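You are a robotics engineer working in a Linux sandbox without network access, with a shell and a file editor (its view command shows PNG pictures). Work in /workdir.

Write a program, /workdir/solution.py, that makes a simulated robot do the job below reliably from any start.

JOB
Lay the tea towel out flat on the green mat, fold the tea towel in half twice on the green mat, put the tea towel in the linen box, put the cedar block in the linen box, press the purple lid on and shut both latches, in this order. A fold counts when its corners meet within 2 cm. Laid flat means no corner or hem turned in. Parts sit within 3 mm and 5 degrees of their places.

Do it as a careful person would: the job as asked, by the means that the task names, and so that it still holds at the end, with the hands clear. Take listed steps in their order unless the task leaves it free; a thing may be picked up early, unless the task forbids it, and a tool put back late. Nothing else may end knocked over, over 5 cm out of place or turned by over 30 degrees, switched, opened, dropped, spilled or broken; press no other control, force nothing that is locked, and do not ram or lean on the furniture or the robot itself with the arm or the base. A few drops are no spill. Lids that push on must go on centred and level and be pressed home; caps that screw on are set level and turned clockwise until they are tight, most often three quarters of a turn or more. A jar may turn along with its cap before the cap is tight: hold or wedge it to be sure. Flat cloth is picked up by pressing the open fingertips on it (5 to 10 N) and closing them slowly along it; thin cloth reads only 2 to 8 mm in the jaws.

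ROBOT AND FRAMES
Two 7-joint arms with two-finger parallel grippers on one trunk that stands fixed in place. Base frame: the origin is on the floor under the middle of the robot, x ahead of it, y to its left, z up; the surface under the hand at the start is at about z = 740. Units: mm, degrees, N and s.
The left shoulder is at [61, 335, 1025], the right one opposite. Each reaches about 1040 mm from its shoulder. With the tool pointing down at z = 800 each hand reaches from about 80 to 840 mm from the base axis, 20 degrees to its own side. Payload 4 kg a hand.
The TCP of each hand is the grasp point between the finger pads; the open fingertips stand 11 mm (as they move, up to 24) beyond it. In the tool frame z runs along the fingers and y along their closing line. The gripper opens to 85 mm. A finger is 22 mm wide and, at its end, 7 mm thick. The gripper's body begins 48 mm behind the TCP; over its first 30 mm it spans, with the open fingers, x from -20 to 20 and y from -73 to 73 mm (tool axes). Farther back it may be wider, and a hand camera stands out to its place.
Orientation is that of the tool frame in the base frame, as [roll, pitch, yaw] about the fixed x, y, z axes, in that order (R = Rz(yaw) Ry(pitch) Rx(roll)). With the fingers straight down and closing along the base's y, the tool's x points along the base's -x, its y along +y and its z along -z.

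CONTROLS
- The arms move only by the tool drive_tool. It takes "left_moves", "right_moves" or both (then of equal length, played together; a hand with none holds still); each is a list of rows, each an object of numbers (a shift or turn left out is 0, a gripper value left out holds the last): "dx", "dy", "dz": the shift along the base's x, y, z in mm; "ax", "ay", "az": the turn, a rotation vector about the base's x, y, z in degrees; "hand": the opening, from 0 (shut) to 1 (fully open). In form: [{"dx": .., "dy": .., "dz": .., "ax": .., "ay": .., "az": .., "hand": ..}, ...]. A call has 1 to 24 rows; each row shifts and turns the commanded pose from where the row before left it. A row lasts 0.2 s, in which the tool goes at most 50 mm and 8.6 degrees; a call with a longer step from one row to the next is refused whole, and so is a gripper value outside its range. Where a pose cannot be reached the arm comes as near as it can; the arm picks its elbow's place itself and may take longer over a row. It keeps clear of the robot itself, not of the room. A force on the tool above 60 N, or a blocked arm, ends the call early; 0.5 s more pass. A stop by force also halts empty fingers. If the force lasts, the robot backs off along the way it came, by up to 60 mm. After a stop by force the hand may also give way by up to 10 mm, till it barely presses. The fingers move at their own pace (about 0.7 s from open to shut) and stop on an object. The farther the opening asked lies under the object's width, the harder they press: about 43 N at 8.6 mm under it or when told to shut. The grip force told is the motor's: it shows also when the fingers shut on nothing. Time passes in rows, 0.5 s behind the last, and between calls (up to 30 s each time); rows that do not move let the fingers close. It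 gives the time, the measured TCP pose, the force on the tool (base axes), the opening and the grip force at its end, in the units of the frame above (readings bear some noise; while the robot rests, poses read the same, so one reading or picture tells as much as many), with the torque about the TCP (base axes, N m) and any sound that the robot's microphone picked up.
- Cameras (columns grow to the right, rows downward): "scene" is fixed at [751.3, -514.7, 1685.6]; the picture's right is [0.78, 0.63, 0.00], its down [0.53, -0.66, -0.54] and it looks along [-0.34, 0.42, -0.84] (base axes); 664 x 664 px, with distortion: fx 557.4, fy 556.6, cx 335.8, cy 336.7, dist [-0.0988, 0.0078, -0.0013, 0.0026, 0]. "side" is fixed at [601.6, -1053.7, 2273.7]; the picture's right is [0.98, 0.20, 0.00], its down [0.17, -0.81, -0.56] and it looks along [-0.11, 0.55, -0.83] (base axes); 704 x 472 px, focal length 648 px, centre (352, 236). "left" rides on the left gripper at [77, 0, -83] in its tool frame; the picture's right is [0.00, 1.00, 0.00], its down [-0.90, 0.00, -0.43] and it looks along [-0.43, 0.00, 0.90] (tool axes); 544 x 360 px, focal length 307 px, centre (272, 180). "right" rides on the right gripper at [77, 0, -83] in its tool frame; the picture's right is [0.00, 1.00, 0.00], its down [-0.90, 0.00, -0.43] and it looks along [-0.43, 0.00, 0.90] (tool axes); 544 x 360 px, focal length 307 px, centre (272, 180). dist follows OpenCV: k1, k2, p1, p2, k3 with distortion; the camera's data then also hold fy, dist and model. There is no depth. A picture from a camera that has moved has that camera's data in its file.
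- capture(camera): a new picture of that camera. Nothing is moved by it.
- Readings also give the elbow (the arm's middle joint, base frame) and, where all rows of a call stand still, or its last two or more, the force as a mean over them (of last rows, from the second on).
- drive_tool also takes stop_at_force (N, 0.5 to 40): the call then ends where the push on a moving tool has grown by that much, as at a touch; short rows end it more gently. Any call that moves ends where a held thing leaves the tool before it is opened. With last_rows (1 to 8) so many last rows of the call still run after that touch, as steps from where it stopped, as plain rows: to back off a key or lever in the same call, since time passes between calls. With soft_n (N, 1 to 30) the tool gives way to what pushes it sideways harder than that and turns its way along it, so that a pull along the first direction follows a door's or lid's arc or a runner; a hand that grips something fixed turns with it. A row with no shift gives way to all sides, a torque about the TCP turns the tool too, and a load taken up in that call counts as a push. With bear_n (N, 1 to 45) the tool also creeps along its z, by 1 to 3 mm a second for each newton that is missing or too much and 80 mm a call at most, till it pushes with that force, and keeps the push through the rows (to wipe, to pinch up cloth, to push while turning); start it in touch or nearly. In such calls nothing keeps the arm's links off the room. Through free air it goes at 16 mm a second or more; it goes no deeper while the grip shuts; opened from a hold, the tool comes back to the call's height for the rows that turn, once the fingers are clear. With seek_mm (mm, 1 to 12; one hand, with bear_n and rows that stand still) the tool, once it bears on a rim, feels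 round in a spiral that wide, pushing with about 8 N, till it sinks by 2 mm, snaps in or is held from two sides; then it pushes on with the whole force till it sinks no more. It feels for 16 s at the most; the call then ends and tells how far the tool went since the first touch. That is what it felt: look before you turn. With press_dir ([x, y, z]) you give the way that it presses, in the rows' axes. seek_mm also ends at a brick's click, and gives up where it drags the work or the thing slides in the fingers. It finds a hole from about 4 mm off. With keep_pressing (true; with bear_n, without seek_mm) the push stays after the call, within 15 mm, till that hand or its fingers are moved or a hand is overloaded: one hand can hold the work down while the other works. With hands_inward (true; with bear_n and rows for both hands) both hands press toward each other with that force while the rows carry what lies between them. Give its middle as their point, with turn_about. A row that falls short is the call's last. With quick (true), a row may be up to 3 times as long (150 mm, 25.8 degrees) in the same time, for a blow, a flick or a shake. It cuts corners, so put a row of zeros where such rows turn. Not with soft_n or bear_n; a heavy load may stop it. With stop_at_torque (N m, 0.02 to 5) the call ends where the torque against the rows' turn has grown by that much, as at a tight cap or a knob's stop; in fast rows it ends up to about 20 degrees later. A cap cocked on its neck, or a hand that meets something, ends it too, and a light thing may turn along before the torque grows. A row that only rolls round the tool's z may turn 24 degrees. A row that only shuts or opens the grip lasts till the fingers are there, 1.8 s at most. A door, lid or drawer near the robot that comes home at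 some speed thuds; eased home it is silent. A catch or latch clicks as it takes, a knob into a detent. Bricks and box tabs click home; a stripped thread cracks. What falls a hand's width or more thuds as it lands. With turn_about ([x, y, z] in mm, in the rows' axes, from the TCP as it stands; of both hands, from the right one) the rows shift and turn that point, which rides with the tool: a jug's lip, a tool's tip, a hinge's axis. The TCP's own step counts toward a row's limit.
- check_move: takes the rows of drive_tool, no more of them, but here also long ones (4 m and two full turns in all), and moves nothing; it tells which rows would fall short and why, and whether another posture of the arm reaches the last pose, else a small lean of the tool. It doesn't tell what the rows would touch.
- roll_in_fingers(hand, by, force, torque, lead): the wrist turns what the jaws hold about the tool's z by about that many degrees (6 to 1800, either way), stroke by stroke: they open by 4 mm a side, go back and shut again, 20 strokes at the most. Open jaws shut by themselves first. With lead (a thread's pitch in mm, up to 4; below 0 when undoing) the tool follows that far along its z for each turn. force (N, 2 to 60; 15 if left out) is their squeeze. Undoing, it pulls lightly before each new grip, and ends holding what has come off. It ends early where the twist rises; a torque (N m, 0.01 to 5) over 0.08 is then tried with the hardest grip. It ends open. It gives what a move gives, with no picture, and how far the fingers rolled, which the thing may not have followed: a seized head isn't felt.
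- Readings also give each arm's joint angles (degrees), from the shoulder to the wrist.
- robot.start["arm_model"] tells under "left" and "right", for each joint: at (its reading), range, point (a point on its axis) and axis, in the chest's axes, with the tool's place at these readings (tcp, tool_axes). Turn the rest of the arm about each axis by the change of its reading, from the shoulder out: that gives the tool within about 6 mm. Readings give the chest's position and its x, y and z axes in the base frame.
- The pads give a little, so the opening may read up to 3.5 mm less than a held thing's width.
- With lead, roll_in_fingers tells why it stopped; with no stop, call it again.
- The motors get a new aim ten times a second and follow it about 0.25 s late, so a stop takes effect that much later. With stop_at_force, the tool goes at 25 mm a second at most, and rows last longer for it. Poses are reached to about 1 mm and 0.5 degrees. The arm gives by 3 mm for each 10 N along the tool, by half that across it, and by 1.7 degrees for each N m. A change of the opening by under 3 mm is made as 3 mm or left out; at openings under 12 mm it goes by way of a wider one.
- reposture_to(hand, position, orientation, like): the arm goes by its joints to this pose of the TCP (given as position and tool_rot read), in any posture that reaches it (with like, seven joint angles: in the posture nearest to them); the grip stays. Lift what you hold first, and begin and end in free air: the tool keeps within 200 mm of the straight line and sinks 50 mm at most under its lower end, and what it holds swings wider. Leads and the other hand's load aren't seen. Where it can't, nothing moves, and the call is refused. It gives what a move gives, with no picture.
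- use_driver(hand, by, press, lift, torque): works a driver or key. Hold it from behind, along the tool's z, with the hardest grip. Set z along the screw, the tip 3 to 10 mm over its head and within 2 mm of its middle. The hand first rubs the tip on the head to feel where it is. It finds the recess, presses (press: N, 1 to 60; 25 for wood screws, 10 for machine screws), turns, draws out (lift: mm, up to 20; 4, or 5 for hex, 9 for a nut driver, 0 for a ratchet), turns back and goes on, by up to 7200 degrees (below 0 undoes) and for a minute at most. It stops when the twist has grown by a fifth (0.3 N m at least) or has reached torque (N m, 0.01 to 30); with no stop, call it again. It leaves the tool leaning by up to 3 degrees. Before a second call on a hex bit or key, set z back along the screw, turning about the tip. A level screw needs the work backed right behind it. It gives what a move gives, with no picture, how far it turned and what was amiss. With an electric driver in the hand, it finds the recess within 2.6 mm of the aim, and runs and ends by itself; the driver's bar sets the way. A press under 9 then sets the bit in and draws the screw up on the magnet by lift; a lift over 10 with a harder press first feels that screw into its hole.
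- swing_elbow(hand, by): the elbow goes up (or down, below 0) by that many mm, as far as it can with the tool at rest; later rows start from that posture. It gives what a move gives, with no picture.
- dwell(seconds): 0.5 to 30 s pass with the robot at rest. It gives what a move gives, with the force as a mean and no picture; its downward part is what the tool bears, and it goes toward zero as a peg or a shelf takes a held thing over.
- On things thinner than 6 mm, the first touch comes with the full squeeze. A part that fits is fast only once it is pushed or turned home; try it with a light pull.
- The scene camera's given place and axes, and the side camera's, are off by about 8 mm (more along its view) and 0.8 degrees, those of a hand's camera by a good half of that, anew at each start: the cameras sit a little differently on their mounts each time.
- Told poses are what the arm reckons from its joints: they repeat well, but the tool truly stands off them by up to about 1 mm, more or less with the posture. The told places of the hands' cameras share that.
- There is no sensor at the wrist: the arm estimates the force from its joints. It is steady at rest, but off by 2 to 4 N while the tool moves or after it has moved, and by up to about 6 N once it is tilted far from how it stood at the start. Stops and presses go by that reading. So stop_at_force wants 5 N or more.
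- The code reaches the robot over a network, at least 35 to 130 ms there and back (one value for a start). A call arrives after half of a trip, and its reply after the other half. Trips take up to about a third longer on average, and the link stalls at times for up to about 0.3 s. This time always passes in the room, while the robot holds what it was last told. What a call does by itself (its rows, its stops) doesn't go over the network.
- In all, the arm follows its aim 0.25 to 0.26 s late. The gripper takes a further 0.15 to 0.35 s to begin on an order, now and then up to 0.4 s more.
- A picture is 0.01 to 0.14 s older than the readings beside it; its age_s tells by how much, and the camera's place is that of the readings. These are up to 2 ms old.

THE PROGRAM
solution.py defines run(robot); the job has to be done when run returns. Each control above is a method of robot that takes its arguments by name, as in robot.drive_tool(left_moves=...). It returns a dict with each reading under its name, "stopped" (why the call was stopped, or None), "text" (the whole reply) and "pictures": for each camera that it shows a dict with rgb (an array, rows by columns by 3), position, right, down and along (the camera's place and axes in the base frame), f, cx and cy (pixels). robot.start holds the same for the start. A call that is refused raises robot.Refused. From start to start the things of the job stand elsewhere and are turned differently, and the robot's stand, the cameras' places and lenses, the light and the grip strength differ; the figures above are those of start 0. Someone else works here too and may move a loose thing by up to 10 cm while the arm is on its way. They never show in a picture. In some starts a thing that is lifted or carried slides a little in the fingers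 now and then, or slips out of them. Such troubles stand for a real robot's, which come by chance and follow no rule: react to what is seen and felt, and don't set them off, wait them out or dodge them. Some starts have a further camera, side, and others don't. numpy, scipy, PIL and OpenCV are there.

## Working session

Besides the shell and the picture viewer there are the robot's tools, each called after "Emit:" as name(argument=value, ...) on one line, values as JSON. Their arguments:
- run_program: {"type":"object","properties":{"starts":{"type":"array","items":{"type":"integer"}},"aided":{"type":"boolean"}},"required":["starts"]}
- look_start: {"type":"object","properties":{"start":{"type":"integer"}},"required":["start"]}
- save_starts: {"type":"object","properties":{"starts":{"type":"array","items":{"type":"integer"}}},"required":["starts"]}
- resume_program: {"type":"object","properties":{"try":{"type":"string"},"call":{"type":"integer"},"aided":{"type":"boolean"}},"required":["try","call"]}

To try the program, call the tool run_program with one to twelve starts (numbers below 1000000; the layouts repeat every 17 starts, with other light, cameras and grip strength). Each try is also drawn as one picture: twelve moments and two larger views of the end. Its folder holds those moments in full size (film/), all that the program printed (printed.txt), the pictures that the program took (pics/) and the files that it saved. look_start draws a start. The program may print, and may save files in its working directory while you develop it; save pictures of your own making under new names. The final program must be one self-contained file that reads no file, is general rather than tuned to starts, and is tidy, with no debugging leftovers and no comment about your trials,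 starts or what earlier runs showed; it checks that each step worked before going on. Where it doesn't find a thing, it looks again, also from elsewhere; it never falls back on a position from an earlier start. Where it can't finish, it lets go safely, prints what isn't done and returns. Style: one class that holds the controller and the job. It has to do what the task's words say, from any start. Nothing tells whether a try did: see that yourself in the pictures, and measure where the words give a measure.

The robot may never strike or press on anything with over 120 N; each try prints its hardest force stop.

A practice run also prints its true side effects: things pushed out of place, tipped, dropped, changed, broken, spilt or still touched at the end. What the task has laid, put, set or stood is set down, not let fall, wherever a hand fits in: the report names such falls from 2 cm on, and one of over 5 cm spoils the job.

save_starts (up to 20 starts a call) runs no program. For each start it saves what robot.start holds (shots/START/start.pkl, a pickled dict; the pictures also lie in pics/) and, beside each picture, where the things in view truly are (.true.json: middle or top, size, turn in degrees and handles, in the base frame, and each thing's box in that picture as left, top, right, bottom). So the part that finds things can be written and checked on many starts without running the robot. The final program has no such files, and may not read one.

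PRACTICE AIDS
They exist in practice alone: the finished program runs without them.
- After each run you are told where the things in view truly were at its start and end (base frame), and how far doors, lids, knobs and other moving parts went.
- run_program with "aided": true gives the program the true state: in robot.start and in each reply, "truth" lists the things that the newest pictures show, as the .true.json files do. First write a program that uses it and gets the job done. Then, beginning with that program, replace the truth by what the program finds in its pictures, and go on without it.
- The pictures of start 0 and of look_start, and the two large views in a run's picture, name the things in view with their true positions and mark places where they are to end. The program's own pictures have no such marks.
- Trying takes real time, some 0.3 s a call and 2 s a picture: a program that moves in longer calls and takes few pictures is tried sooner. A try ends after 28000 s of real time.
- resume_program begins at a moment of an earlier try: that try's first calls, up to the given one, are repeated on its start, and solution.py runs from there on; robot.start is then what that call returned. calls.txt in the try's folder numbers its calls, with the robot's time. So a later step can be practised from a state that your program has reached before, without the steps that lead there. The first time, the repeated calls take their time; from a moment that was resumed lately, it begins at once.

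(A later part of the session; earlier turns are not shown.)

```bash
cd /workdir && cat src/52_spread.py
```

```text
    # ---------------------------------------------------------------- laying the towel out

    def spread_towel(self, towel):
        """Works on the towel till it is seen to lie flat on the mat, and returns its frame."""
        turns, pulled = 0, False
        for _ in range(30):
            frame = towel and self.towel_frame(towel)
            if towel is None or towel['area'] < 12000:
                self.fetch_towel()
            elif frame and frame['flat']:
                self.say('STEP FLAT')
                return frame
            elif frame and frame['share'] > 0.95 and frame['dent'] < 7 and frame['lack'] < 20 and not pulled:
                self.pull_edge(frame)
                pulled = True
            elif frame and turns < 6:
                self.turn_over(frame)
                turns, pulled = turns + 1, False
            else:
                self.unfurl_from(towel['corners'] + towel['tips'])
                turns, pulled = 0, False
            towel = self.look_at_mat()
            if self.now['time_s'] > self.limit: break
        raise Unfinished('the tea towel is not laid flat')

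    def look_at_mat(self):
        self.go({'left': self.view_pose('left', self.on_mat(-10, 0), 460, 180)}, opening=85)
        return self.see_towel(self.shoot('left'), self.mat[:2], (230, 290))

    def fetch_towel(self):
        """Finds the towel where it lies off the mat, and starts on it."""
        heap = self.find('tea towel', self.spot_towel, 400, 180)
        box = self.places.get('box')
        if box is not None and norm(heap - box[:2]) < 150:
            place = box[:2] + np.clip(heap - box[:2], (-50, -30), (50, 30))
            self.unfurl_from([dict(place=place + [0, 24], inward=toward(-90))])
            return
        corners = self.see_corners(self.last_picture, heap, (190, 210), TABLE_Z + 2)
        if not corners:
            corners = self.see_corners(self.look_at('left', heap + [0, 90], 280, 150), heap, (190, 210), TABLE_Z + 2)
        corners.sort(key=lambda corner: -corner['score'] - corner['place'][1] / 500)
        self.say('heap', heap, [(np.round(c['place']).tolist(), round(float(c['score']), 2)) for c in corners])
        self.unfurl_from(corners + [dict(place=heap + toward(way) * 55, inward=-toward(way)) for way in (180, 135)])

    def plan_start(self, end):
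        """The hand for a corner or a tip by which the towel is first lifted, and its plan; None if neither can take it."""
        first = 'left' if self.mat_coordinates(end['place'])[1] > -90 else 'right'
        for hand in (first, other(first)):
            along = self.mat[2] - SIDE[hand] * 90
            plan = self.plan_corner(hand, end, along) if 'long' in end else self.plan_tip(hand, end, along + 35)
            if plan:
                return hand, *plan
        return None

    def unfurl_from(self, ends):
        """Takes the towel by the first of these corners and tips that a hand can reach, and unfurls it. A corner has
        to show again from close by; else those that do show from there come first."""
        for _ in range(10):
            if not ends:
                return
            end, *ends = ends
            plan = self.plan_start(end)
            if plan and 'long' in end:
                self.send({other(plan[0]): self.rest_pose(other(plan[0]))})
                self.hover({plan[0]: plan[1]})
                found = self.corners_below(plan[0], end['place'], 190)
                corner = self.same_corner(end, found, 130) or (end if 'close' in end else None)
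                self.say('corner', end['place'], heading(end['long']), corner and corner['place'])
                if corner is None:
                    ends = [dict(new, close=True) for new in found if new['score'] > 0.3] + ends
                end, plan = corner, corner and self.plan_start(corner)
            if plan:
                hand, pose, yaw = plan
                twist = np.sign(wrap(heading(end['short']) - heading(end['long']))) if 'long' in end else 1
                self.send({other(hand): self.rest_pose(other(hand))})
                self.hover({hand: pose})
                if not (self.pinch_firmly({hand: pose}, {hand: unit(pose[:2] - end['place'])}) and self.unfurl(hand, yaw, twist)):
                    self.put_down()
                return

    def unfurl(self, hand, yaw, twist):
        """With one corner in the hand, the other hand takes the opposite corner from the end of the towel's train.
        Laid down by that diagonal, the towel shows the corner at the end of the long edge, and is laid flat by that
        edge. `twist` is 1 where the corner's short edge runs to the left of its long one, else -1."""
        side, helper = SIDE[hand], other(hand)
        along, trail = self.mat[2] - side * 90, side * twist
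        yaws = {hand: yaw - 35 * twist}
        self.move({hand: self.above(hand, self.pose(hand), 140)}, step=25)
        train = [(60, -side * 60, 420), (20, -side * 150, 500), (20, -side * 115, 470), (20, side * 280, 190)]
        if not (self.holds_cloth(hand) and self.carry(yaws, (0, 0), train)):
            return False
        self.trace('train')

        towel = self.look_beside(helper, self.on_mat(30, -side * 20))
        if towel is None:
            return False
        cloth = towel['xy'][towel['cloth']]
        end = cloth[np.argmax(cloth @ toward(along))]
        near, far = (cloth[np.linalg.norm(cloth - end, axis=1) < reach].mean(0) for reach in (35, 70))
        inward = unit(far - end)
        plan = self.plan_tip(helper, dict(place=near - inward * 22, inward=inward), along + 180)
        if plan is None:
            return False
        self.hover({helper: plan[0]})
        if not self.pinch_firmly({helper: plan[0]}, {helper: inward}):
            return False
        yaws[helper] = plan[1]
        if not self.carry(yaws, (0, min(self.span(), 380)), [(20, 70 * side, 230), (trail * -150, 20, 290)]):
            return False
        line = (0, self.draw_taut(440) - 6)
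        self.peek('diagonal')
        if not self.carry(yaws, line, [(trail * x, 20, z) for x, z in ((-170, 270), (-145, 225), (-40, 145), (70, 65), (135, 25))]):
            return False
        self.release([helper], PINCH_WIDTH)

        expected = self.on_mat(trail * -10, 20 - side * (280 - line[1] / 2))
        towel = self.look_beside(helper, expected)
        ends = [] if towel is None else [corner for corner in towel['corners'] if corner['long'] @ toward(along) < -0.4] + towel['tips']
        ends = [end for end in ends if 300 < norm(end['place'] - self.pose(hand)[:2]) < 400 and norm(end['place'] - expected[:2]) < 130]
        self.say('ends', expected, [(np.round(e['place']).tolist(), 'long' in e) for e in ends])
        plan = self.plan_end(helper, ends[0], along + 180, trail) if ends else None
        if plan is None:
            return False
        self.hover({helper: plan[0]})
        if 'long' in ends[0]:
            plan = self.plan_corner(helper, self.corner_again(helper, ends[0], 40), along + 180) or plan
        if not self.pinch_firmly({helper: plan[0]}, {helper: unit(plan[0][:2] - ends[0]['place'])}):
            return False
        self.move({hand: self.above(hand, self.pose(hand), 70) for hand in SIDE}, step=25)
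        return self.lay_out({hand: yaw, helper: plan[1]}, 290, 350, 263)

    def look_beside(self, hand, place):
        """Looks at the mat round a place while the other hand goes on holding the towel."""
        self.send({hand: self.view_pose(hand, np.r_[place[:2], MAT_Z], 320, SIDE[hand] * 180)}, opening={hand: 85})
        return self.see_towel(self.shoot(hand), place[:2], (170, 230))

    def plan_end(self, hand, end, goal, trail):
        """Plans the pinch of a corner or a tip at the end of a long edge, which is to run along the heading `goal`."""
        if 'long' in end:
            return self.plan_corner(hand, end, goal)
        return self.plan_tip(hand, end, goal + 45 * trail * SIDE[hand])

    def lay_out(self, yaws, slack, taut, drop):
        """Hangs the towel by its long edge, `drop` long, over the mat's near side, draws that edge taut and drags
        the towel down toward the far side. Tells whether the hands held it to the end."""
        if not self.carry(yaws, (0, min(self.span() - 8, slack)), [(x, 0, drop + 55) for x in (-90, -150)]):
            return False
        line = (0, self.draw_taut(taut) - 3)
        if not (self.carry(yaws, line, [(-195, 0, drop + 37), (-172, 0, drop + 3), (drop - 171, 0, 44)])
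                and self.carry(yaws, line, [(drop - 149, 0, 24), (drop - 140, 0, 8)], step=12)):
            return False
        self.unroll_hem(toward(self.mat[2]), 282 - drop if drop < 250 else 20)
        return True

    def turn_over(self, frame):
        """Takes a towel that lies about open by its near edge and lays it out the other side up."""
        ends = dict(left=frame['corners'][0], right=frame['corners'][3])
        self.say('TURN', -1, [(np.round(e['place']).tolist(), round(float(e['score']), 2)) for e in ends.values()])
        yaws = {hand: side * 90 + self.mat[2] for hand, side in SIDE.items()}
        self.hover({hand: self.plan_sweep(hand, end['place'] + end['long'] * 12, end['short'], 1, (yaws[hand], 0, 0))[0][0]
                    for hand, end in ends.items()})
        ends = {hand: self.corner_again(hand, end, 15) for hand, end in ends.items()}
        edges = {hand: end['place'] + end['long'] * 12 for hand, end in ends.items()}
        self.say('KIND', 3)
        if not (self.gather_edge(edges, {hand: end['short'] for hand, end in ends.items()}, 1) and self.lay_out(yaws, 355, 380, 235)):
            self.put_down()

    def towel_frame(self, towel):
        """For a towel that lies about open on the mat: its corners (near left, far left, far right, near right),
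        with a score of 0 for those that don't lie bare, and how far the outline is drawn in between them."""
        outline = towel['outline'][~towel['hidden']]
        _, angle, size = self.rectangle(outline)
        axes = turn2(wrap(angle - 90, 180)).T
        if towel['area'] < 0.7 * np.prod(TOWEL_SIZE) or np.abs(size - TOWEL_SIZE).max() > 70:
            return None
        corners = []
        for signs in np.array([[-1, 1], [1, 1], [1, -1], [-1, -1]]):
            short, long = -signs[:, None] * axes
            tip = outline[np.argmin(outline @ (long + short))]
            near = outline[np.linalg.norm(outline - tip, axis=1) < 26]
            corner = dict(place=(near @ short).min() * short + (near @ long).min() * long, long=long, short=short, score=0)
            corners.append(next((bare for bare in towel['corners'] if norm(bare['place'] - tip) < 9 and bare['long'] @ long > 0.7), corner))
        places = np.array([corner['place'] for corner in corners])
        dent = max(cv2.pointPolygonTest(places.astype(np.float32), tuple(map(float, point)), True) for point in outline[::4])
        lack = np.max(np.tile(TOWEL_SIZE[::-1], 2) - np.linalg.norm(places - np.roll(places, -1, 0), axis=1))
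        share = towel['area'] / np.prod(TOWEL_SIZE)
        flat = lack < 9 and dent < 6 and share > 0.99 and self.over_mat(places, 2).all()
        self.say('frame', np.round(places).tolist(), 'dent', dent, 'lack', lack, 'bare', np.array([c['score'] for c in corners]) * 10, 'share', share * 100)
        return dict(corners=corners, places=places, towel=towel, share=share, dent=dent, lack=lack, flat=flat)

    def pull_edge(self, frame):
        """Draws wrinkles out: the shut fingertips press on the long edge that lags more behind its place,
        each where its half of that edge lags most, and slide it there."""
        places, out = self.mat_coordinates(frame['places']), TOWEL_SIZE[1] / 2 + 10
        ends = dict(left=places[:2, 1].min(), right=places[2:, 1].max())
        plans = []
        for way in (1, -1):
            spots = {}
            for hand, side in SIDE.items():
                edge = [(self.mat_coordinates(self.cloth_ends(frame['towel'], self.on_mat(0, ends[hand] - side * inset)[:2], self.mat[2])[int(way > 0)]), bonus)
                        for inset, bonus in ((15, 0), (45, 2), (80, 4), (110, 1))]
                spots[hand] = min(edge, key=lambda spot: way * spot[0][0] - spot[1])[0]
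            plans.append((sum(out - way * x for x, _ in spots.values()), way, spots))
        _, way, spots = max(plans, key=lambda plan: plan[0])
        middle = places[:, 1].mean()
        spare = np.clip(TOWEL_SIZE[0] - np.ptp(places[[1, 2] if way > 0 else [0, 3], 1]), 0, 30)
        poses = {hand: self.holding(hand, self.on_mat(x - way * 9, y, 9), SIDE[hand] * 270) for hand, (x, y) in spots.items()}
        shifts = {hand: turn2(self.mat[2]) @ [way * max(4, out - way * x), np.clip(middle, -10, 10) - middle + SIDE[hand] * spare / 2]
                  for hand, (x, y) in spots.items()}
        self.say('PULL', way, *spots.values(), *shifts.values())
        self.slide(poses, shifts)

    def slide(self, poses, shifts):
        """Presses the shut fingertips on the cloth, and moves them on by the shifts."""
        self.send({hand: self.above(hand, pose, 60) for hand, pose in poses.items()}, opening=0)
        self.move(poses, step=25)
        self.press(poses, 5)
        self.trace('pressed')
        count = math.ceil(max(map(norm, shifts.values())) / 8)
        self.drive({hand: [{'dx': float(dx) / count, 'dy': float(dy) / count}] * count + [{}] for hand, (dx, dy) in shifts.items()},
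                   bear_n=5, press_dir=[0, 0, -1])
        self.trace('pulled')
        self.lift(poses, 60, step=30)
```

```bash
cd /workdir && cat src/54_fold.py; cat dev/devjob.py; cat dev/e56.py
```

```text
    # ---------------------------------------------------------------- folding the towel

    def look_close(self, hand):
        """The towel as a hovering hand sees it."""
        return self.see_towel(self.shoot(hand), self.mat[:2], (200, 250))

    def upright(self, hand, xy, z, yaw):
        """The pose that has the fingertips, opened for a pinch, round xy and z over the mat."""
        return self.at_tip(hand, np.r_[xy, MAT_Z + z], yaw, (0, 0), PINCH_WIDTH)

    def leave_crease(self, way):
        """Lets go of a crease that lies on the mat, so that it stays at the towel's edge."""
        self.grip(SIDE, 22)
        self.move({hand: [shifted(self.pose(hand), *way * 6, 10), shifted(self.pose(hand), *way * 15, 70)] for hand in SIDE}, step=15)

    def fold_ends(self, frame):
        """The first fold: the hands lift the towel by the middles of its long edges, and drape it down again
        with its ends together. Tells whether they held it to the end."""
        edges = dict(left=frame['places'][[1, 2]].mean(0), right=frame['places'][[0, 3]].mean(0))
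        angle = heading(edges['left'] - edges['right'])

        def grips():
            return {hand: self.upright(hand, edge - SIDE[hand] * 13 * toward(angle), 2, angle + 180) for hand, edge in edges.items()}

        for hand, pose in grips().items():
            self.hover({hand: pose})
        for hand, side in SIDE.items():
            towel = self.look_close(hand)
            if towel is None:
                return False
            edge = self.cloth_ends(towel, *self.middle_line(towel, edges[hand], angle))[int(side > 0)]
            self.say('edge middle', hand, edges[hand], edge)
            if norm(edge - edges[hand]) > 12:
                return False
            edges[hand] = edge
        angle = heading(edges['left'] - edges['right'])
        yaws = {hand: side * 180 + self.mat[2] for hand, side in SIDE.items()}
        if not (self.pinch(grips()) and self.carry(yaws, (self.span(), 0), [(0, 20, 60), (0, 50, 190), (0, 195, 210)], step=30)):
            return False
        line = (self.draw_taut(275) - 4, 0)
        self.peek('drape1')
        if not self.carry(yaws, line, [(0, 160, 185), (0, 95, 158), (0, 20, 112), (0, -65, 45), (0, -100, 8)], step=25):
            return False
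        self.leave_crease(toward(self.mat[2] - 90))
        self.send({'right': self.rest_pose('right')})
        return True

    def take_side(self, towel, turn, rise, insets, stances):
        """Takes the folded towel by the side that faces `turn` degrees from straight ahead, each hand at its inset
        from an end of that side. Returns the place on it midway between the hands, with the heading that it faces;
        None if they don't hold it."""
        middle, angle, _ = self.rectangle(towel['outline'])
        angle = self.mat[2] + turn + wrap(angle - self.mat[2], 90)
        out, along = toward(angle), toward(angle + 90)
        reach, length = (np.max((towel['outline'] - middle) @ axis) - 2 for axis in (out, along))
        edges = {hand: middle + out * reach + side * along * (length - insets[hand]) for hand, side in SIDE.items()}
        self.hover({hand: self.plan_sweep(hand, edge, -out, rise, stances[hand])[0][0] for hand, edge in edges.items()})
        for hand, side in SIDE.items():
            close = self.look_close(hand)
            if close is None:
                return None
            end = self.cloth_ends(close, edges[hand] - out * 25, heading(side * along))[1]
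            edge = self.cloth_ends(close, end - side * along * insets[hand], angle)[1]
            self.say('side', hand, edges[hand], edge)
            if norm(edge - edges[hand]) > 14:
                return None
            edges[hand] = edge
        if not self.gather_edge(edges, dict.fromkeys(SIDE, -out), rise):
            return None
        return np.r_[np.mean(list(edges.values()), 0), angle]

    def fold_sides(self, towel):
        """The second fold: the hands turn the far side over on to the near one. Tells whether they held it to the end."""
        origin = self.take_side(towel, 0, 2, dict(left=12, right=35), dict.fromkeys(SIDE, (90, 0, 0)))
        if origin is None:
            return False
        origin[:2] -= toward(origin[2]) * (self.rectangle(towel['outline'])[2][0] / 2 - 2)
        course = [(35, 0, 76), (0, 0, 80), (-55, 0, 60), (-85, 0, 28), (-95, 0, 12)]
        if not self.follow(self.stations({hand: self.pose(hand)[3] for hand in SIDE}, (0, self.span()), course, origin), 14):
            return False
        self.unroll_hem(-toward(origin[2]), 58)
        return True

    def lift_into_box(self, towel, box):
        """Takes the folded towel by its first crease, from which all layers hang, and draws it down on to the box's
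        floor, so that the loose edges trail. Tells whether the hands held it to the end."""
        splay, drop = dict(left=22, right=6), 162
        start = self.take_side(towel, -90, 3.5, dict(left=21, right=21),
                               {hand: (side * 180, -side * splay[hand], 0) for hand, side in SIDE.items()})
        if start is None:
            return False
        tips = [self.backed(self.pose(hand), -finger_length(0))[:2] for hand in SIDE]

        def stations(origin, course):
            yaws = {hand: side * 180 + 90 + origin[2] for hand, side in SIDE.items()}
            return self.stations(yaws, (0, norm(tips[0] - tips[1])), course, origin, splay)

        over = start - np.r_[toward(start[2]) * 125, 0]
        end = box + np.r_[turn2(box[2]) @ [-106, -6], 0]
        swing = [stations(over + (end - over) * share, [(0, 0, drop + 95)]) for share in np.linspace(0, 1, 6)]
        if not self.follow(stations(start, [(-110, 0, 130), (-125, 0, drop + 95)]), 25):
            return False
        self.peek('up'); self.trace('up')
        if not self.follow({hand: [ways[hand][0] for ways in swing] for hand in SIDE}, 28):
            return False
        self.peek('over'); self.trace('over')
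        if not self.follow(stations(end, [(0, 0, drop + 12), (30, 0, drop - 6), (76, 0, drop - 42), (146, 0, 48), (170, 0, 20)]), 16):
            return False
        self.trace('in'); self.peek('in')
        self.grip(SIDE, 22)
        self.move(stations(end, [(170, 0, 120)]), step=20)
        return True

    def lies_folded(self, towel, size):
        """Whether the towel lies on the mat as a clean rectangle, its size that of the fold with the bulge of its edges."""
        if towel is None:
            return False
        seen = self.rectangle(towel['outline'])[2]
        self.say('CHECK', seen, 100 * towel['area'] / np.prod(seen))
        return np.all(np.abs(seen - 7 - size) < 9) and towel['area'] > 0.955 * np.prod(seen) and self.over_mat(towel['outline'], -3).all()

    def lies_in_box(self, box):
        """Whether the towel's stripes show as one straight band on the floor of the box."""
        xy = self.grid(box[:2], (200, 170))
        tone, seen = self.sample(self.look_at('right', box, 330, -90), xy, TABLE_Z + 12)
        stripes = xy[ndimage.binary_opening(self.shows('stripe', tone) & seen, np.ones((3, 3)))]
        inside = stripes[np.all(np.abs((stripes - box[:2]) @ turn2(box[2])) < (125, 95), axis=1)]
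        self.say('CHECK stripes', len(stripes), len(inside), len(inside) and self.rectangle(inside)[2])
        return len(inside) > 2000 and np.all(np.abs(self.rectangle(inside)[2] - (148, 48)) < 28)

    def pack_towel(self):
        """Lays the towel flat, folds it twice and puts it in the box. After each step it goes on from what it sees:
        a towel that no longer lies folded is laid flat anew."""
        towel, folds = None, 0
        for _ in range(20):
            if folds == 2 and self.lies_folded(towel, TOWEL_SIZE / 2):
                box = self.find_box()
                held = self.lift_into_box(towel, box)
                self.say('STEP IN', held)
                if held and self.lies_in_box(self.find_box()):
                    self.res(3)
                    return
            elif folds and self.lies_folded(towel, (TOWEL_SIZE[1], TOWEL_SIZE[0] / 2)):
                held = self.fold_sides(towel)
                self.say('STEP F2', held)
                folds = 1 + held
            else:
                held = self.fold_ends(self.spread_towel(towel))
                self.say('STEP F1', held)
                folds = int(held)
            if not held:
                self.put_down()
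            towel = self.look_at_mat()
            self.res(folds)
        raise Unfinished('the tea towel is not folded and in the box')


import time, pickle
class Dev(Job):
    def __init__(s, robot):
        s.logf = open('log.txt', 'w', buffering=1); s.t0 = time.time(); s.n = 0; s.truth = {}
        for t in robot.start.get('truth') or []: s.truth[t['name'] + ('_top' if 'top' in t else '')] = t
        if 'arm_model' not in robot.start:
            robot.start['arm_model'] = {h: {'point': [0, [61, 335 * k, 0]]} for h, k in SIDE.items()}
        super().__init__(robot)
    def restore(s, st):
        s.white = {k: np.array(v) for k, v in st['white'].items()}; s.mount_error = {k: np.array(v) for k, v in st['mount_error'].items()}
        s.mat = np.array(st['mat']); s.mat_size = np.array(st['mat_size'])
    def resume(s):
        st = STS[min(STS, key=lambda t: abs(t - s.now['time_s']))]; s.restore(st); s.say('resumed', st['name']); return st['name']
    def say(s, *a):
        f = lambda x: np.round(x, 1).tolist() if isinstance(x, (np.ndarray, float)) else x
        print(f"[{s.now['time_s']:.0f}s {time.time()-s.t0:.0f}r]", *map(f, a), file=s.logf)
    def trace(s, tag, hands=('left', 'right')):
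        L = s.now
        s.say(tag, *[f"{h[0].upper()} {np.round(s.pose(h)).astype(int).tolist()} z={L[h+'_position'][2]} F={L[h+'_ft_force']} w={L[h+'_gripper_width']} g={L[h+'_gripper_force']:.0f} j={[int(v) for v in L[h+'_joint angles']]}".replace(', ', ',') for h in hands], (L['stopped'] or '')[8:40])
    def drive(s, rows, **o):
        ok = super().drive(rows, **o)
        t = s.now['text'].split('time_s')[0].strip()
        if (t or not ok) and 'as much as was asked' not in (s.now['stopped'] or ''): s.say('NOTE', (t or s.now['stopped'])[:260].replace('\n', ' | '))
        for k in s.now:
            if 'sound' in k or 'heard' in k or 'micro' in k: s.say('SOUND', k, s.now[k])
        return ok
    def move(s, ways, *a, **o):
        ok = super().move(ways, *a, **o)
        if not ok and not s.now['stopped']:
            for h, w in ways.items():
                e = s.pose(h) - np.atleast_2d(w)[-1]
                if norm(e[:3]) > 10 or norm(e[3:]) > 5: s.say('SHORT', h, np.atleast_2d(w)[-1], 'err', e, [int(v) for v in s.now[h + '_joint angles']], s.pose(h))
            s.say('TEXT', [l[:200] for l in s.now['text'].split(chr(10)) if not l.startswith(('left_', 'right_', 'time_s', 'chest', 'truth'))][:3])
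        return ok
    def shoot(s, cam, tag=''):
        rep = s.robot.capture(camera=cam); p = rep['pictures'][cam]
        for t in rep.get('truth') or []: s.truth[t['name'] + ('_top' if 'top' in t else '')] = t
        s.n += 1
        tag = tag or sys._getframe(1).f_code.co_name
        t = [t for t in rep.get('truth') or [] if t['name'] == 'tea towel']
        s.say('cap', s.n, cam, tag, *([str(np.array(t[0]['own_corners'], int).tolist()).replace(' ', ''), t[0]['lies_open'], t[0]['top_z']] if t and tag != 'calibrate' else []))
        q = s.develop(cam, p)
        if cam in SIDE: s.last_picture = q
        pickle.dump(dict(p, truth=rep.get('truth'), tag=tag, cam=cam, last={k: v for k, v in s.now.items() if k not in ('pictures', 'text', 'truth')},
                         white=s.white, mount_error=s.mount_error, mat=s.mat, mat_size=s.mat_size, box=getattr(s, 'box', None)), open(f'c{s.n:03d}.pkl', 'wb'))
        return q
    def tl(s, cam='scene', tag='x'):
        s.shoot(cam, tag); T = s.truth
        if T: s.say(tag, 'lid', T['linen box lid']['centre'], T['linen box lid']['yaw'], T['linen box lid']['tilt'], 'box', T['linen box']['centre'], T['linen box']['yaw'], 'latches', T['linen box right latch']['now'], T['linen box left latch']['now'])
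    def res(s, k):
        if 'tea towel' not in s.truth: return
        c = np.array(s.truth['tea towel']['own_corners']); d = np.linalg.norm(c[:, None] - c, axis=2)
        s.say(f'RES{k}', np.r_[d[0, 1], d[3, 2]] if k == 1 else np.r_[d[0, 1], d[3, 2], d[0, 3], d[1, 2], d.max()])
    def peek(s, tag): s.shoot('scene', tag)
import sys
def run(robot):
    s = Dev(robot); s.limit = 430
    try:
        s.find_mat(); s.calibrate(); s.pack_towel()
    except Exception:
        import traceback; s.say(traceback.format_exc()[-600:])
```

```bash
cd /workdir && cat src/20_eyes.py src/30_mat.py src/40_towelsee.py
```

```text
    # ---------------------------------------------------------------- eyes

    def view_pose(self, hand, point, height, yaw, tilt=0.0):
        """The pose from which the hand's camera, `height` above the point, sees it clear of the fingers."""
        lean = toward(yaw) * (tilt - CAMERA_DIP)
        back = toward(yaw) * height * math.tan(math.radians(10 - tilt))
        camera = np.asarray(point, float) + np.r_[back, height]
        return self.aim(hand, camera - tool_axes(yaw, lean) @ CAMERA_AT, yaw, lean)

    def shoot(self, camera):
        self.last_picture = self.develop(camera, self.robot.capture(camera=camera)['pictures'][camera])
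        return self.last_picture

    def develop(self, camera, picture):
        """Adds the tone to a picture, and the mask of the pixels that the fingers leave free."""
        log = np.log(cv2.GaussianBlur(picture['rgb'].astype(np.float32), (0, 0), 0.7) + 4)
        tone = np.dstack([log[..., 0] - log[..., 2], log[..., 1] - (log[..., 0] + log[..., 2]) / 2, log.mean(2)])
        picture = dict(picture, camera=camera, tone=tone, free=np.ones(tone.shape[:2], np.uint8))
        if camera in SIDE:
            pose, half = self.pose(camera), self.opening(camera) / 2
            axes = tool_axes(pose[3], pose[4:])
            for side in (-1, 1):
                for block in ([(14, -4, 13, finger_length(2 * half) + 2), (15, -4, 16, -20)], [(22, -2, 24, -12), (22, -half, 72 - half, -50)]):
                    corners = [[x, side * (half + y), z] for reach, *ys, z in block for x in (-reach, reach) for y in ys]
                    outline = self.project(picture, pose[:3] + np.array(corners) @ axes.T)
                    cv2.fillConvexPoly(picture['free'], cv2.convexHull(outline.astype(np.int32)), 0)
        if camera not in self.white:
            pale = tone[(np.abs(tone[..., 0]) < 0.25) & (np.abs(tone[..., 1]) < 0.1) & (tone[..., 2] > 4)]
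            self.white[camera] = np.median(pale, 0) if len(pale) > 500 else np.array([0, 0, 4.7])
        return picture

    def camera_frame(self, picture):
        """The camera's place and axes, set right by the measured error of its mount."""
        axes = np.column_stack([picture['right'], picture['down'], picture['along']])
        error = self.mount_error.get(picture['camera'], np.zeros(6))
        return picture['position'] + axes @ error[:3], axes @ Rotation.from_rotvec(error[3:], degrees=True).as_matrix()

    @staticmethod
    def lens(picture):
        matrix = np.array([[picture['f'], 0, picture['cx'] - 0.5],
                           [0, picture.get('fy', picture['f']), picture['cy'] - 0.5], [0, 0, 1]])
        return matrix, np.array(picture.get('dist', np.zeros(5)), float)

    def project(self, picture, points):
        place, axes = self.camera_frame(picture)
        seen = (np.reshape(points, (-1, 3)) - place) @ axes
        x, y = np.clip(seen[:, :2] / np.maximum(seen[:, 2:], 1e-3), -1.5, 1.5).T
        matrix, (k1, k2, p1, p2, k3) = self.lens(picture)
        r2 = x * x + y * y
        gain = 1 + r2 * (k1 + r2 * (k2 + r2 * k3))
        bent = np.column_stack([x * gain + 2 * p1 * x * y + p2 * (r2 + 2 * x * x),
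                                y * gain + p1 * (r2 + 2 * y * y) + 2 * p2 * x * y])
        return bent * np.diag(matrix)[:2] + matrix[:2, 2]

    def rays(self, picture, pixels):
        flat = cv2.undistortPoints(np.reshape(pixels, (-1, 1, 2)).astype(float), *self.lens(picture))[:, 0]
        return np.column_stack([flat, np.ones(len(flat))]) @ self.camera_frame(picture)[1].T

    def on_plane(self, picture, pixels, z):
        """Where the rays of the pixels meet the level plane at z."""
        place, rays = self.camera_frame(picture)[0], self.rays(picture, pixels)
        return (place + rays * ((z - place[2]) / rays[:, 2:]))[:, :2]

    def sample(self, picture, xy, z):
        """The tone at points (an array of rows by columns by 2) of a level plane, and which of them are in view."""
        pixels = self.project(picture, np.dstack([xy, np.full(xy.shape[:2], z)]))
        pixels = pixels.reshape(xy.shape).astype(np.float32)
        tone = cv2.remap(picture['tone'], pixels, None, cv2.INTER_LINEAR, borderMode=cv2.BORDER_REPLICATE)
        seen = cv2.remap(picture['free'], pixels, None, cv2.INTER_NEAREST) > 0
        return tone - self.white[picture['camera']], seen

    @staticmethod
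    def grid(middle, half, pitch=1.0):
        """Points of the plane round the middle; the first index runs along x, the second along y."""
        xs, ys = (m + np.arange(-h, h + pitch / 2, pitch) for m, h in zip(middle, half))
        return np.dstack(np.meshgrid(xs, ys, indexing='ij'))

    @staticmethod
    def shows(kind, tone):
        """Which points have the colour of that kind of thing."""
        warm, green, bright = np.moveaxis(tone, -1, 0)
        if kind == 'mat':
            return (green > 0.14) & (warm < 0) & (warm > -0.45)
        if kind == 'stripe':
            return (warm < -0.4) & (np.abs(green) < 0.15) & (bright > -1.9)
        if kind == 'linen':
            return (warm > 0.04) & (warm < 0.25) & (np.abs(green) < 0.08) & (bright > -1.2)
        if kind == 'lid':
            return (green < -0.085) & (warm < -0.05) & (bright > -1.9)
        if kind == 'purple':
            return (green < -0.3) & (warm < -0.1)
        if kind == 'cedar':
            return (warm > 0.4) & (green < 0.05) & (green > -0.2) & (bright > -1.9)
        return (warm > 0.5) & (green > 0.3)

    @staticmethod
    def blobs(mask, clean=3):
        """The connected parts of a mask, largest first."""
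        mask = cv2.morphologyEx(mask.astype(np.uint8), cv2.MORPH_OPEN, np.ones((clean, clean), np.uint8))
        count, labels, stats, _ = cv2.connectedComponentsWithStats(mask)
        return [labels == k for k in sorted(range(1, count), key=lambda k: -stats[k, cv2.CC_STAT_AREA])[:12]]

    @staticmethod
    def rectangle(points):
        """Middle, heading of the long side, and (long, short) size of the tightest rectangle round the points."""
        middle, size, angle = cv2.minAreaRect(points.astype(np.float32))
        return np.array(middle), wrap(angle + 90 * (size[1] > size[0]), 180), np.sort(size)[::-1]

    def edge_pixels(self, picture, points, normals, z, channel, levels, reach):
        """Pixels on an edge near the points: going along the normals, a channel of the tone passes from
        about levels[0] to about levels[1]. Returns them with the indices of their points."""
        steps = np.arange(-reach - 5, reach + 5.1, 0.5)
        tone, seen = self.sample(picture, points[:, None] + normals[:, None] * steps[:, None], z)
        share = (tone[..., channel] - levels[0]) / (levels[1] - levels[0])
        found, kept = [], []
        for k in np.flatnonzero(seen.all(1)):
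            jump = np.convolve(share[k], np.r_[np.ones(8), 0, -np.ones(8)] / 8, 'same')
            at = 10 + int(np.argmax(jump[10:-10]))
            inner, outer = tone[k, at - 10:at - 5], tone[k, at + 6:at + 11]
            if abs(share[k, at - 10:at - 5].mean()) > 0.35 or abs(share[k, at + 6:at + 11].mean() - 1) > 0.35:
                continue
            low, high = self.linear(inner).mean(0), self.linear(outer).mean(0)
            mix = (self.linear(tone[k, at - 6:at + 7]) - low) @ (high - low) / norm(high - low) ** 2
            found.append(points[k] + normals[k] * (steps[at] + 0.5 * (6.5 - np.clip(mix, 0, 1).sum())))
            kept.append(k)
        found = np.reshape(found, (-1, 2))
        return self.project(picture, np.column_stack([found, np.full(len(found), z)])), np.array(kept, int)

    @staticmethod
    def linear(tone):
        """Red, green and blue of a tone."""
        return np.exp(tone @ np.array([[0.5, 0, -0.5], [-1 / 3, 2 / 3, -1 / 3], [1, 1, 1]]))

    # ---------------------------------------------------------------- the mat, and the cameras' mounts

    def on_mat(self, x, y, z=0.0):
        """The place that lies at x, y from the mat's middle, along its sides, and z over it."""
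        return np.r_[self.mat[:2] + turn2(self.mat[2]) @ [x, y], MAT_Z + z]

    def mat_coordinates(self, xy):
        return (np.asarray(xy)[..., :2] - self.mat[:2]) @ turn2(self.mat[2])

    def spot_mat(self, pictures):
        xy = self.grid((500, 0), (400, 600), 4)
        green = np.zeros(xy.shape[:2], bool)
        for picture in pictures:
            tone, seen = self.sample(picture, xy, MAT_Z)
            green |= self.shows('mat', tone) & seen
        for blob in self.blobs(green)[:1]:
            middle, angle, size = self.rectangle(xy[blob])
            if np.all(np.abs(size[::-1] - MAT_SIZE) < 60):
                return np.r_[middle, wrap(angle - 90, 180)]
        return None

    def find_mat(self):
        pictures = [self.develop(camera, picture) for camera, picture in self.robot.start['pictures'].items()]
        self.mat = self.spot_mat(pictures)
        self.first_pictures = pictures
        for hand in SIDE:
            if self.now[hand + '_joint angles'][6] < 0:
                self.unwind(hand, self.aim(hand, [400, SIDE[hand] * 430, TABLE_Z + 270], SIDE[hand] * 180))
        for x in (420, 320, 540):
            if self.mat is None:
                self.travel({hand: self.view_pose(hand, [x, side * 220, MAT_Z], 440, 180) for hand, side in SIDE.items()})
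                self.mat = self.spot_mat([self.shoot(hand) for hand in SIDE])
        if self.mat is None:
            raise Unfinished('the green mat was not found')

    def calibrate(self):
        """Looks at the mat's edges from several sides and fits its place and the errors of both camera mounts."""
        pictures = []
        for x, y, height, yaw, tilt in ((50, 210, 330, 30, 25), (0, 190, 300, 95, 0), (0, 240, 420, 180, 0),
                                        (0, 170, 260, 250, 25)):
            self.travel({hand: self.view_pose(hand, self.on_mat(x, side * y), height, side * yaw, tilt)
                         for hand, side in SIDE.items()}, opening=0)
            pictures += [self.shoot(hand) for hand in SIDE]
        for reach in (30, 8, 4):
            self.fit_mat(pictures, reach)
        for hand in SIDE:
            ring = self.mat_edge(12)[0][None]
            samples = [self.sample(picture, ring, TABLE_Z) for picture in pictures if picture['camera'] == hand]
            self.white[hand] = self.white[hand] + np.median(np.vstack([tone[seen] for tone, seen in samples]), 0)

    def mat_edge(self, outside=0.0):
        """Points round the mat, their outward normals, and the same normals in the mat's axes."""
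        points, normals = [], []
        for normal in np.array([[1, 0], [-1, 0], [0, 1], [0, -1]]):
            across = np.abs(normal[::-1])
            for place in np.arange(12 - across @ self.mat_size / 2, across @ self.mat_size / 2 - 12, 10):
                points.append(normal * (self.mat_size / 2 + outside) + across * place)
                normals.append(normal)
        turn = turn2(self.mat[2]).T
        return self.mat[:2] + np.array(points) @ turn, np.array(normals) @ turn, np.array(normals)

    def fit_mat(self, pictures, reach):
        points, normals, sides = self.mat_edge()
        edges = [(picture, *self.edge_pixels(picture, points, normals, MAT_Z, 1, (0.27, 0), reach))
                 for picture in pictures]
        edges = [edge for edge in edges if len(edge[2])]
        if sum(len(kept) for _, _, kept in edges) < 100:
            raise Unfinished("the mat's edges do not show")

        def misses(guess):
            self.mat, self.mat_size = guess[:3], guess[3:5]
            self.mount_error = dict(zip(SIDE, guess[5:].reshape(2, 6)))
            off = [((self.mat_coordinates(self.on_plane(picture, pixels, MAT_Z)) - sides[kept] * self.mat_size / 2)
                    * sides[kept]).sum(1) for picture, pixels, kept in edges]
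            return np.concatenate(off + [self.mat_size - MAT_SIZE, guess[5:] * np.tile(np.repeat([0.3, 3], 3), 2)])

        first = np.r_[self.mat, self.mat_size, *(self.mount_error.get(hand, np.zeros(6)) for hand in SIDE)]
        self.misfit = misses(least_squares(misses, first, loss='soft_l1', x_scale='jac').x)

    # ---------------------------------------------------------------- seeing the towel

    def over_mat(self, xy, margin=0.0):
        return np.all(np.abs(self.mat_coordinates(xy)) < self.mat_size / 2 - margin, axis=-1)

    def see_towel(self, picture, middle, half, z=MAT_Z + 2):
        """The towel in a picture, as a dict of its maps, outline, area, tips and bare corners; None if it isn't there."""
        xy = self.grid(middle, half)
        tone, seen = self.sample(picture, xy, z)
        stripe = self.shows('stripe', tone) & seen
        pale = np.abs(tone[..., 1] + 0.015) < 0.135
        cloth = np.where(self.over_mat(xy, 4), pale, self.shows('linen', cv2.GaussianBlur(tone, (0, 0), 1.2)) | stripe) & seen
        cloth = cv2.morphologyEx(cloth.astype(np.uint8), cv2.MORPH_CLOSE, cv2.getStructuringElement(cv2.MORPH_ELLIPSE, (9, 9)))
        parts = [part for part in self.blobs(cloth) if part.sum() > 3000 and (part & stripe).sum() > 150]
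        if not parts:
            return None
        cloth = ndimage.binary_fill_holes(parts[0])
        outline = max(cv2.findContours(cloth.astype(np.uint8), cv2.RETR_EXTERNAL, cv2.CHAIN_APPROX_NONE)[0], key=len)[:, 0, ::-1]
        seen[[0, -1]] = seen[:, [0, -1]] = False
        to_stripe = ndimage.distance_transform_edt(~ndimage.binary_opening(stripe & cloth, np.ones((2, 2))))
        towel = dict(xy=xy, tone=tone, cloth=cloth, area=float(cloth.sum()), middle=xy[cloth].mean(0), outline=xy[tuple(outline.T)],
                     to_stripe=to_stripe[tuple(outline.T)], hidden=ndimage.distance_transform_edt(seen)[tuple(outline.T)] < 4)
        towel['tips'] = self.tips(towel)
        towel['corners'] = self.see_corners(picture, middle, half, z)
        return towel

    def tips(self, towel):
        """The sharp points of the outline, best first. Each has its place, the way into the cloth
        and a score that is high where it looks like a corner: white, at a hem's width from the stripes."""
        line = ndimage.gaussian_filter1d(towel['outline'], 1.5, axis=0, mode='wrap')
        run = np.r_[0, np.cumsum(np.linalg.norm(np.diff(line, axis=0, append=line[:1]), axis=1))]

        def along(distance):
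            return np.column_stack([np.interp(run[:-1] + distance, run[:-1], line[:, k], period=run[-1]) for k in (0, 1)])

        ahead, behind = along(24) - line, along(-24) - line
        turning = np.sign(np.sum(line[:, 0] * np.roll(line[:, 1], -1) - line[:, 1] * np.roll(line[:, 0], -1)))
        angle = np.degrees(turning * (np.arctan2(*behind.T[::-1]) - np.arctan2(*ahead.T[::-1]))) % 360
        sharpest = (angle == ndimage.minimum_filter1d(angle, 31, mode='wrap')) & (angle < 135) & ~towel['hidden']
        found = []
        for k in np.flatnonzero(sharpest):
            score = np.interp(angle[k], (100, 140), (1, 0)) * np.interp(towel['to_stripe'][k], (5, 20, 33, 50), (0.3, 1, 1, 0.1))
            found.append(dict(place=line[k], inward=unit(unit(ahead[k]) + unit(behind[k])), score=score))
        return sorted(found, key=lambda tip: -tip['score'])

    def see_corners(self, picture, middle, half, z):
        """The corners that lie flat and bare, best first. Each has its place, the ways of its long and its short
        edge, and a score. They are told by their pattern: a square of linen, and the stripes that end beside it."""
        xy = self.grid(middle, half)
        tone, seen = self.sample(picture, xy, z)
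        warm, green = tone[..., 0], tone[..., 1]
        to_stripe = ndimage.distance_transform_edt(~ndimage.binary_opening(self.shows('stripe', tone) & seen, np.ones((2, 2))))
        maps = np.dstack([np.clip(warm, -0.04, 0.13), np.clip((-warm - np.abs(green)) / 0.45, 0, 1), seen])
        maps = cv2.GaussianBlur(maps.astype(np.float32), (0, 0), 1.3)

        def match(places, angle, turn):
            def mean(longs, shorts):
                offsets = np.array([toward(angle) * u + toward(angle + turn) * v for u in longs for v in shorts])
                at = (places[:, None] + offsets - xy[0, 0])[..., ::-1].astype(np.float32)
                return cv2.remap(maps, at, None, cv2.INTER_LINEAR).mean(1).T

            hem, bars = (4, 10, 16, 22), (29, 41, 45, 49)
            strips = np.array([[mean([depth], hem), mean(hem, [depth])] for depth in (11, 3, -3, -11)])
            steps = (strips[:2, :, 0].min(0) - strips[2:, :, 0].max(0)) * (strips[2, :, 2] > 0.9)
            stripes = mean(bars, (5, 11, 17))[1] - mean(bars[:3], [-8])[1] - 2 * mean((8, 19), (5, 17))[1]
            return (8 * steps.min(0) + 2 * steps.mean(0)) * np.maximum(stripes, 0) / (1 + self.over_mat(places, -5))

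        def best_fits(places, angles, turns):
            ways = list(itertools.product(angles, turns))
            scores = np.array([match(places, *way) for way in ways])
            return scores.max(0), [ways[k] for k in scores.argmax(0)]

        places, found = xy[::3, ::3][np.abs(to_stripe[::3, ::3] - 28) < 10], []
        if len(places):
            scores, ways = best_fits(places, range(0, 360, 10), (90, -90))
            while scores.max() > 0.12 and len(found) < 5:
                k = scores.argmax()
                near = self.grid(places[k], (3, 3), 0.5).reshape(-1, 2)
                fine, fine_ways = best_fits(near, ways[k][0] + np.arange(-8, 9, 2), ways[k][1:])
                angle, turn = fine_ways[fine.argmax()]
                found.append(dict(place=near[fine.argmax()], long=toward(angle), short=toward(angle + turn), score=fine.max()))
                scores[np.linalg.norm(places - places[k], axis=1) < 25] = 0
        return sorted((corner for corner in found if corner['score'] > 0.2), key=lambda corner: -corner['score'])

    def middle_line(self, towel, near, angle, reach=120):
        """A point on the thin line that runs through `near` or close by, and the line's heading."""
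        warm = np.clip(towel['tone'][..., 0], -0.4, 0.2)
        depth = ((cv2.GaussianBlur(warm, (0, 0), 4) - warm) * ndimage.binary_erosion(towel['cloth'], iterations=6)).astype(np.float32)

        def strength(shift, turn):
            points = near + np.array([[x, shift] for x in range(-reach, reach + 1, 3)]) @ turn2(angle + turn).T
            return ndimage.map_coordinates(depth, (points - towel['xy'][0, 0]).T, order=1).sum()

        shift, turn = max(itertools.product(np.arange(-15, 15.1, 0.5), np.arange(-8, 8.1, 0.5)), key=lambda fit: strength(*fit))
        return near + toward(angle + turn + 90) * shift, angle + turn

    @staticmethod
    def cloth_ends(towel, point, angle):
        """Where a line through the point leaves the cloth, backward and forward."""
        points = point + np.arange(-300, 300, 0.5)[:, None] * toward(angle)
        inside = points[ndimage.map_coordinates(towel['cloth'].astype(float), (points - towel['xy'][0, 0]).T, order=1) > 0.5]
        return inside[[0, -1]] if len(inside) else np.array([point, point])

    def spot_towel(self, picture, near=None):
        """The middle of the blue stripes that lie between pale cloth, or None."""
        xy = self.grid(self.mat[:2] + [150, 0], (380, 520), 2) if near is None else self.grid(near[:2], (220, 220), 2)
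        tone, seen = self.sample(picture, xy, TABLE_Z + 20)
        pale = (np.abs(tone[..., 0]) < 0.2) & (np.abs(tone[..., 1]) < 0.08) & (tone[..., 2] > -1) & seen
        between = ndimage.binary_closing(pale, np.ones((5, 5)), iterations=6)
        stripes = self.shows('stripe', tone) & between
        votes = cv2.GaussianBlur(stripes.astype(np.float32), (0, 0), 35)
        if votes.max() < 0.012:
            return None
        points = xy[stripes & (np.linalg.norm(xy - xy[np.unravel_index(votes.argmax(), votes.shape)], axis=-1) < 210)]
        return np.percentile(points, [5, 95], axis=0).mean(0)
```

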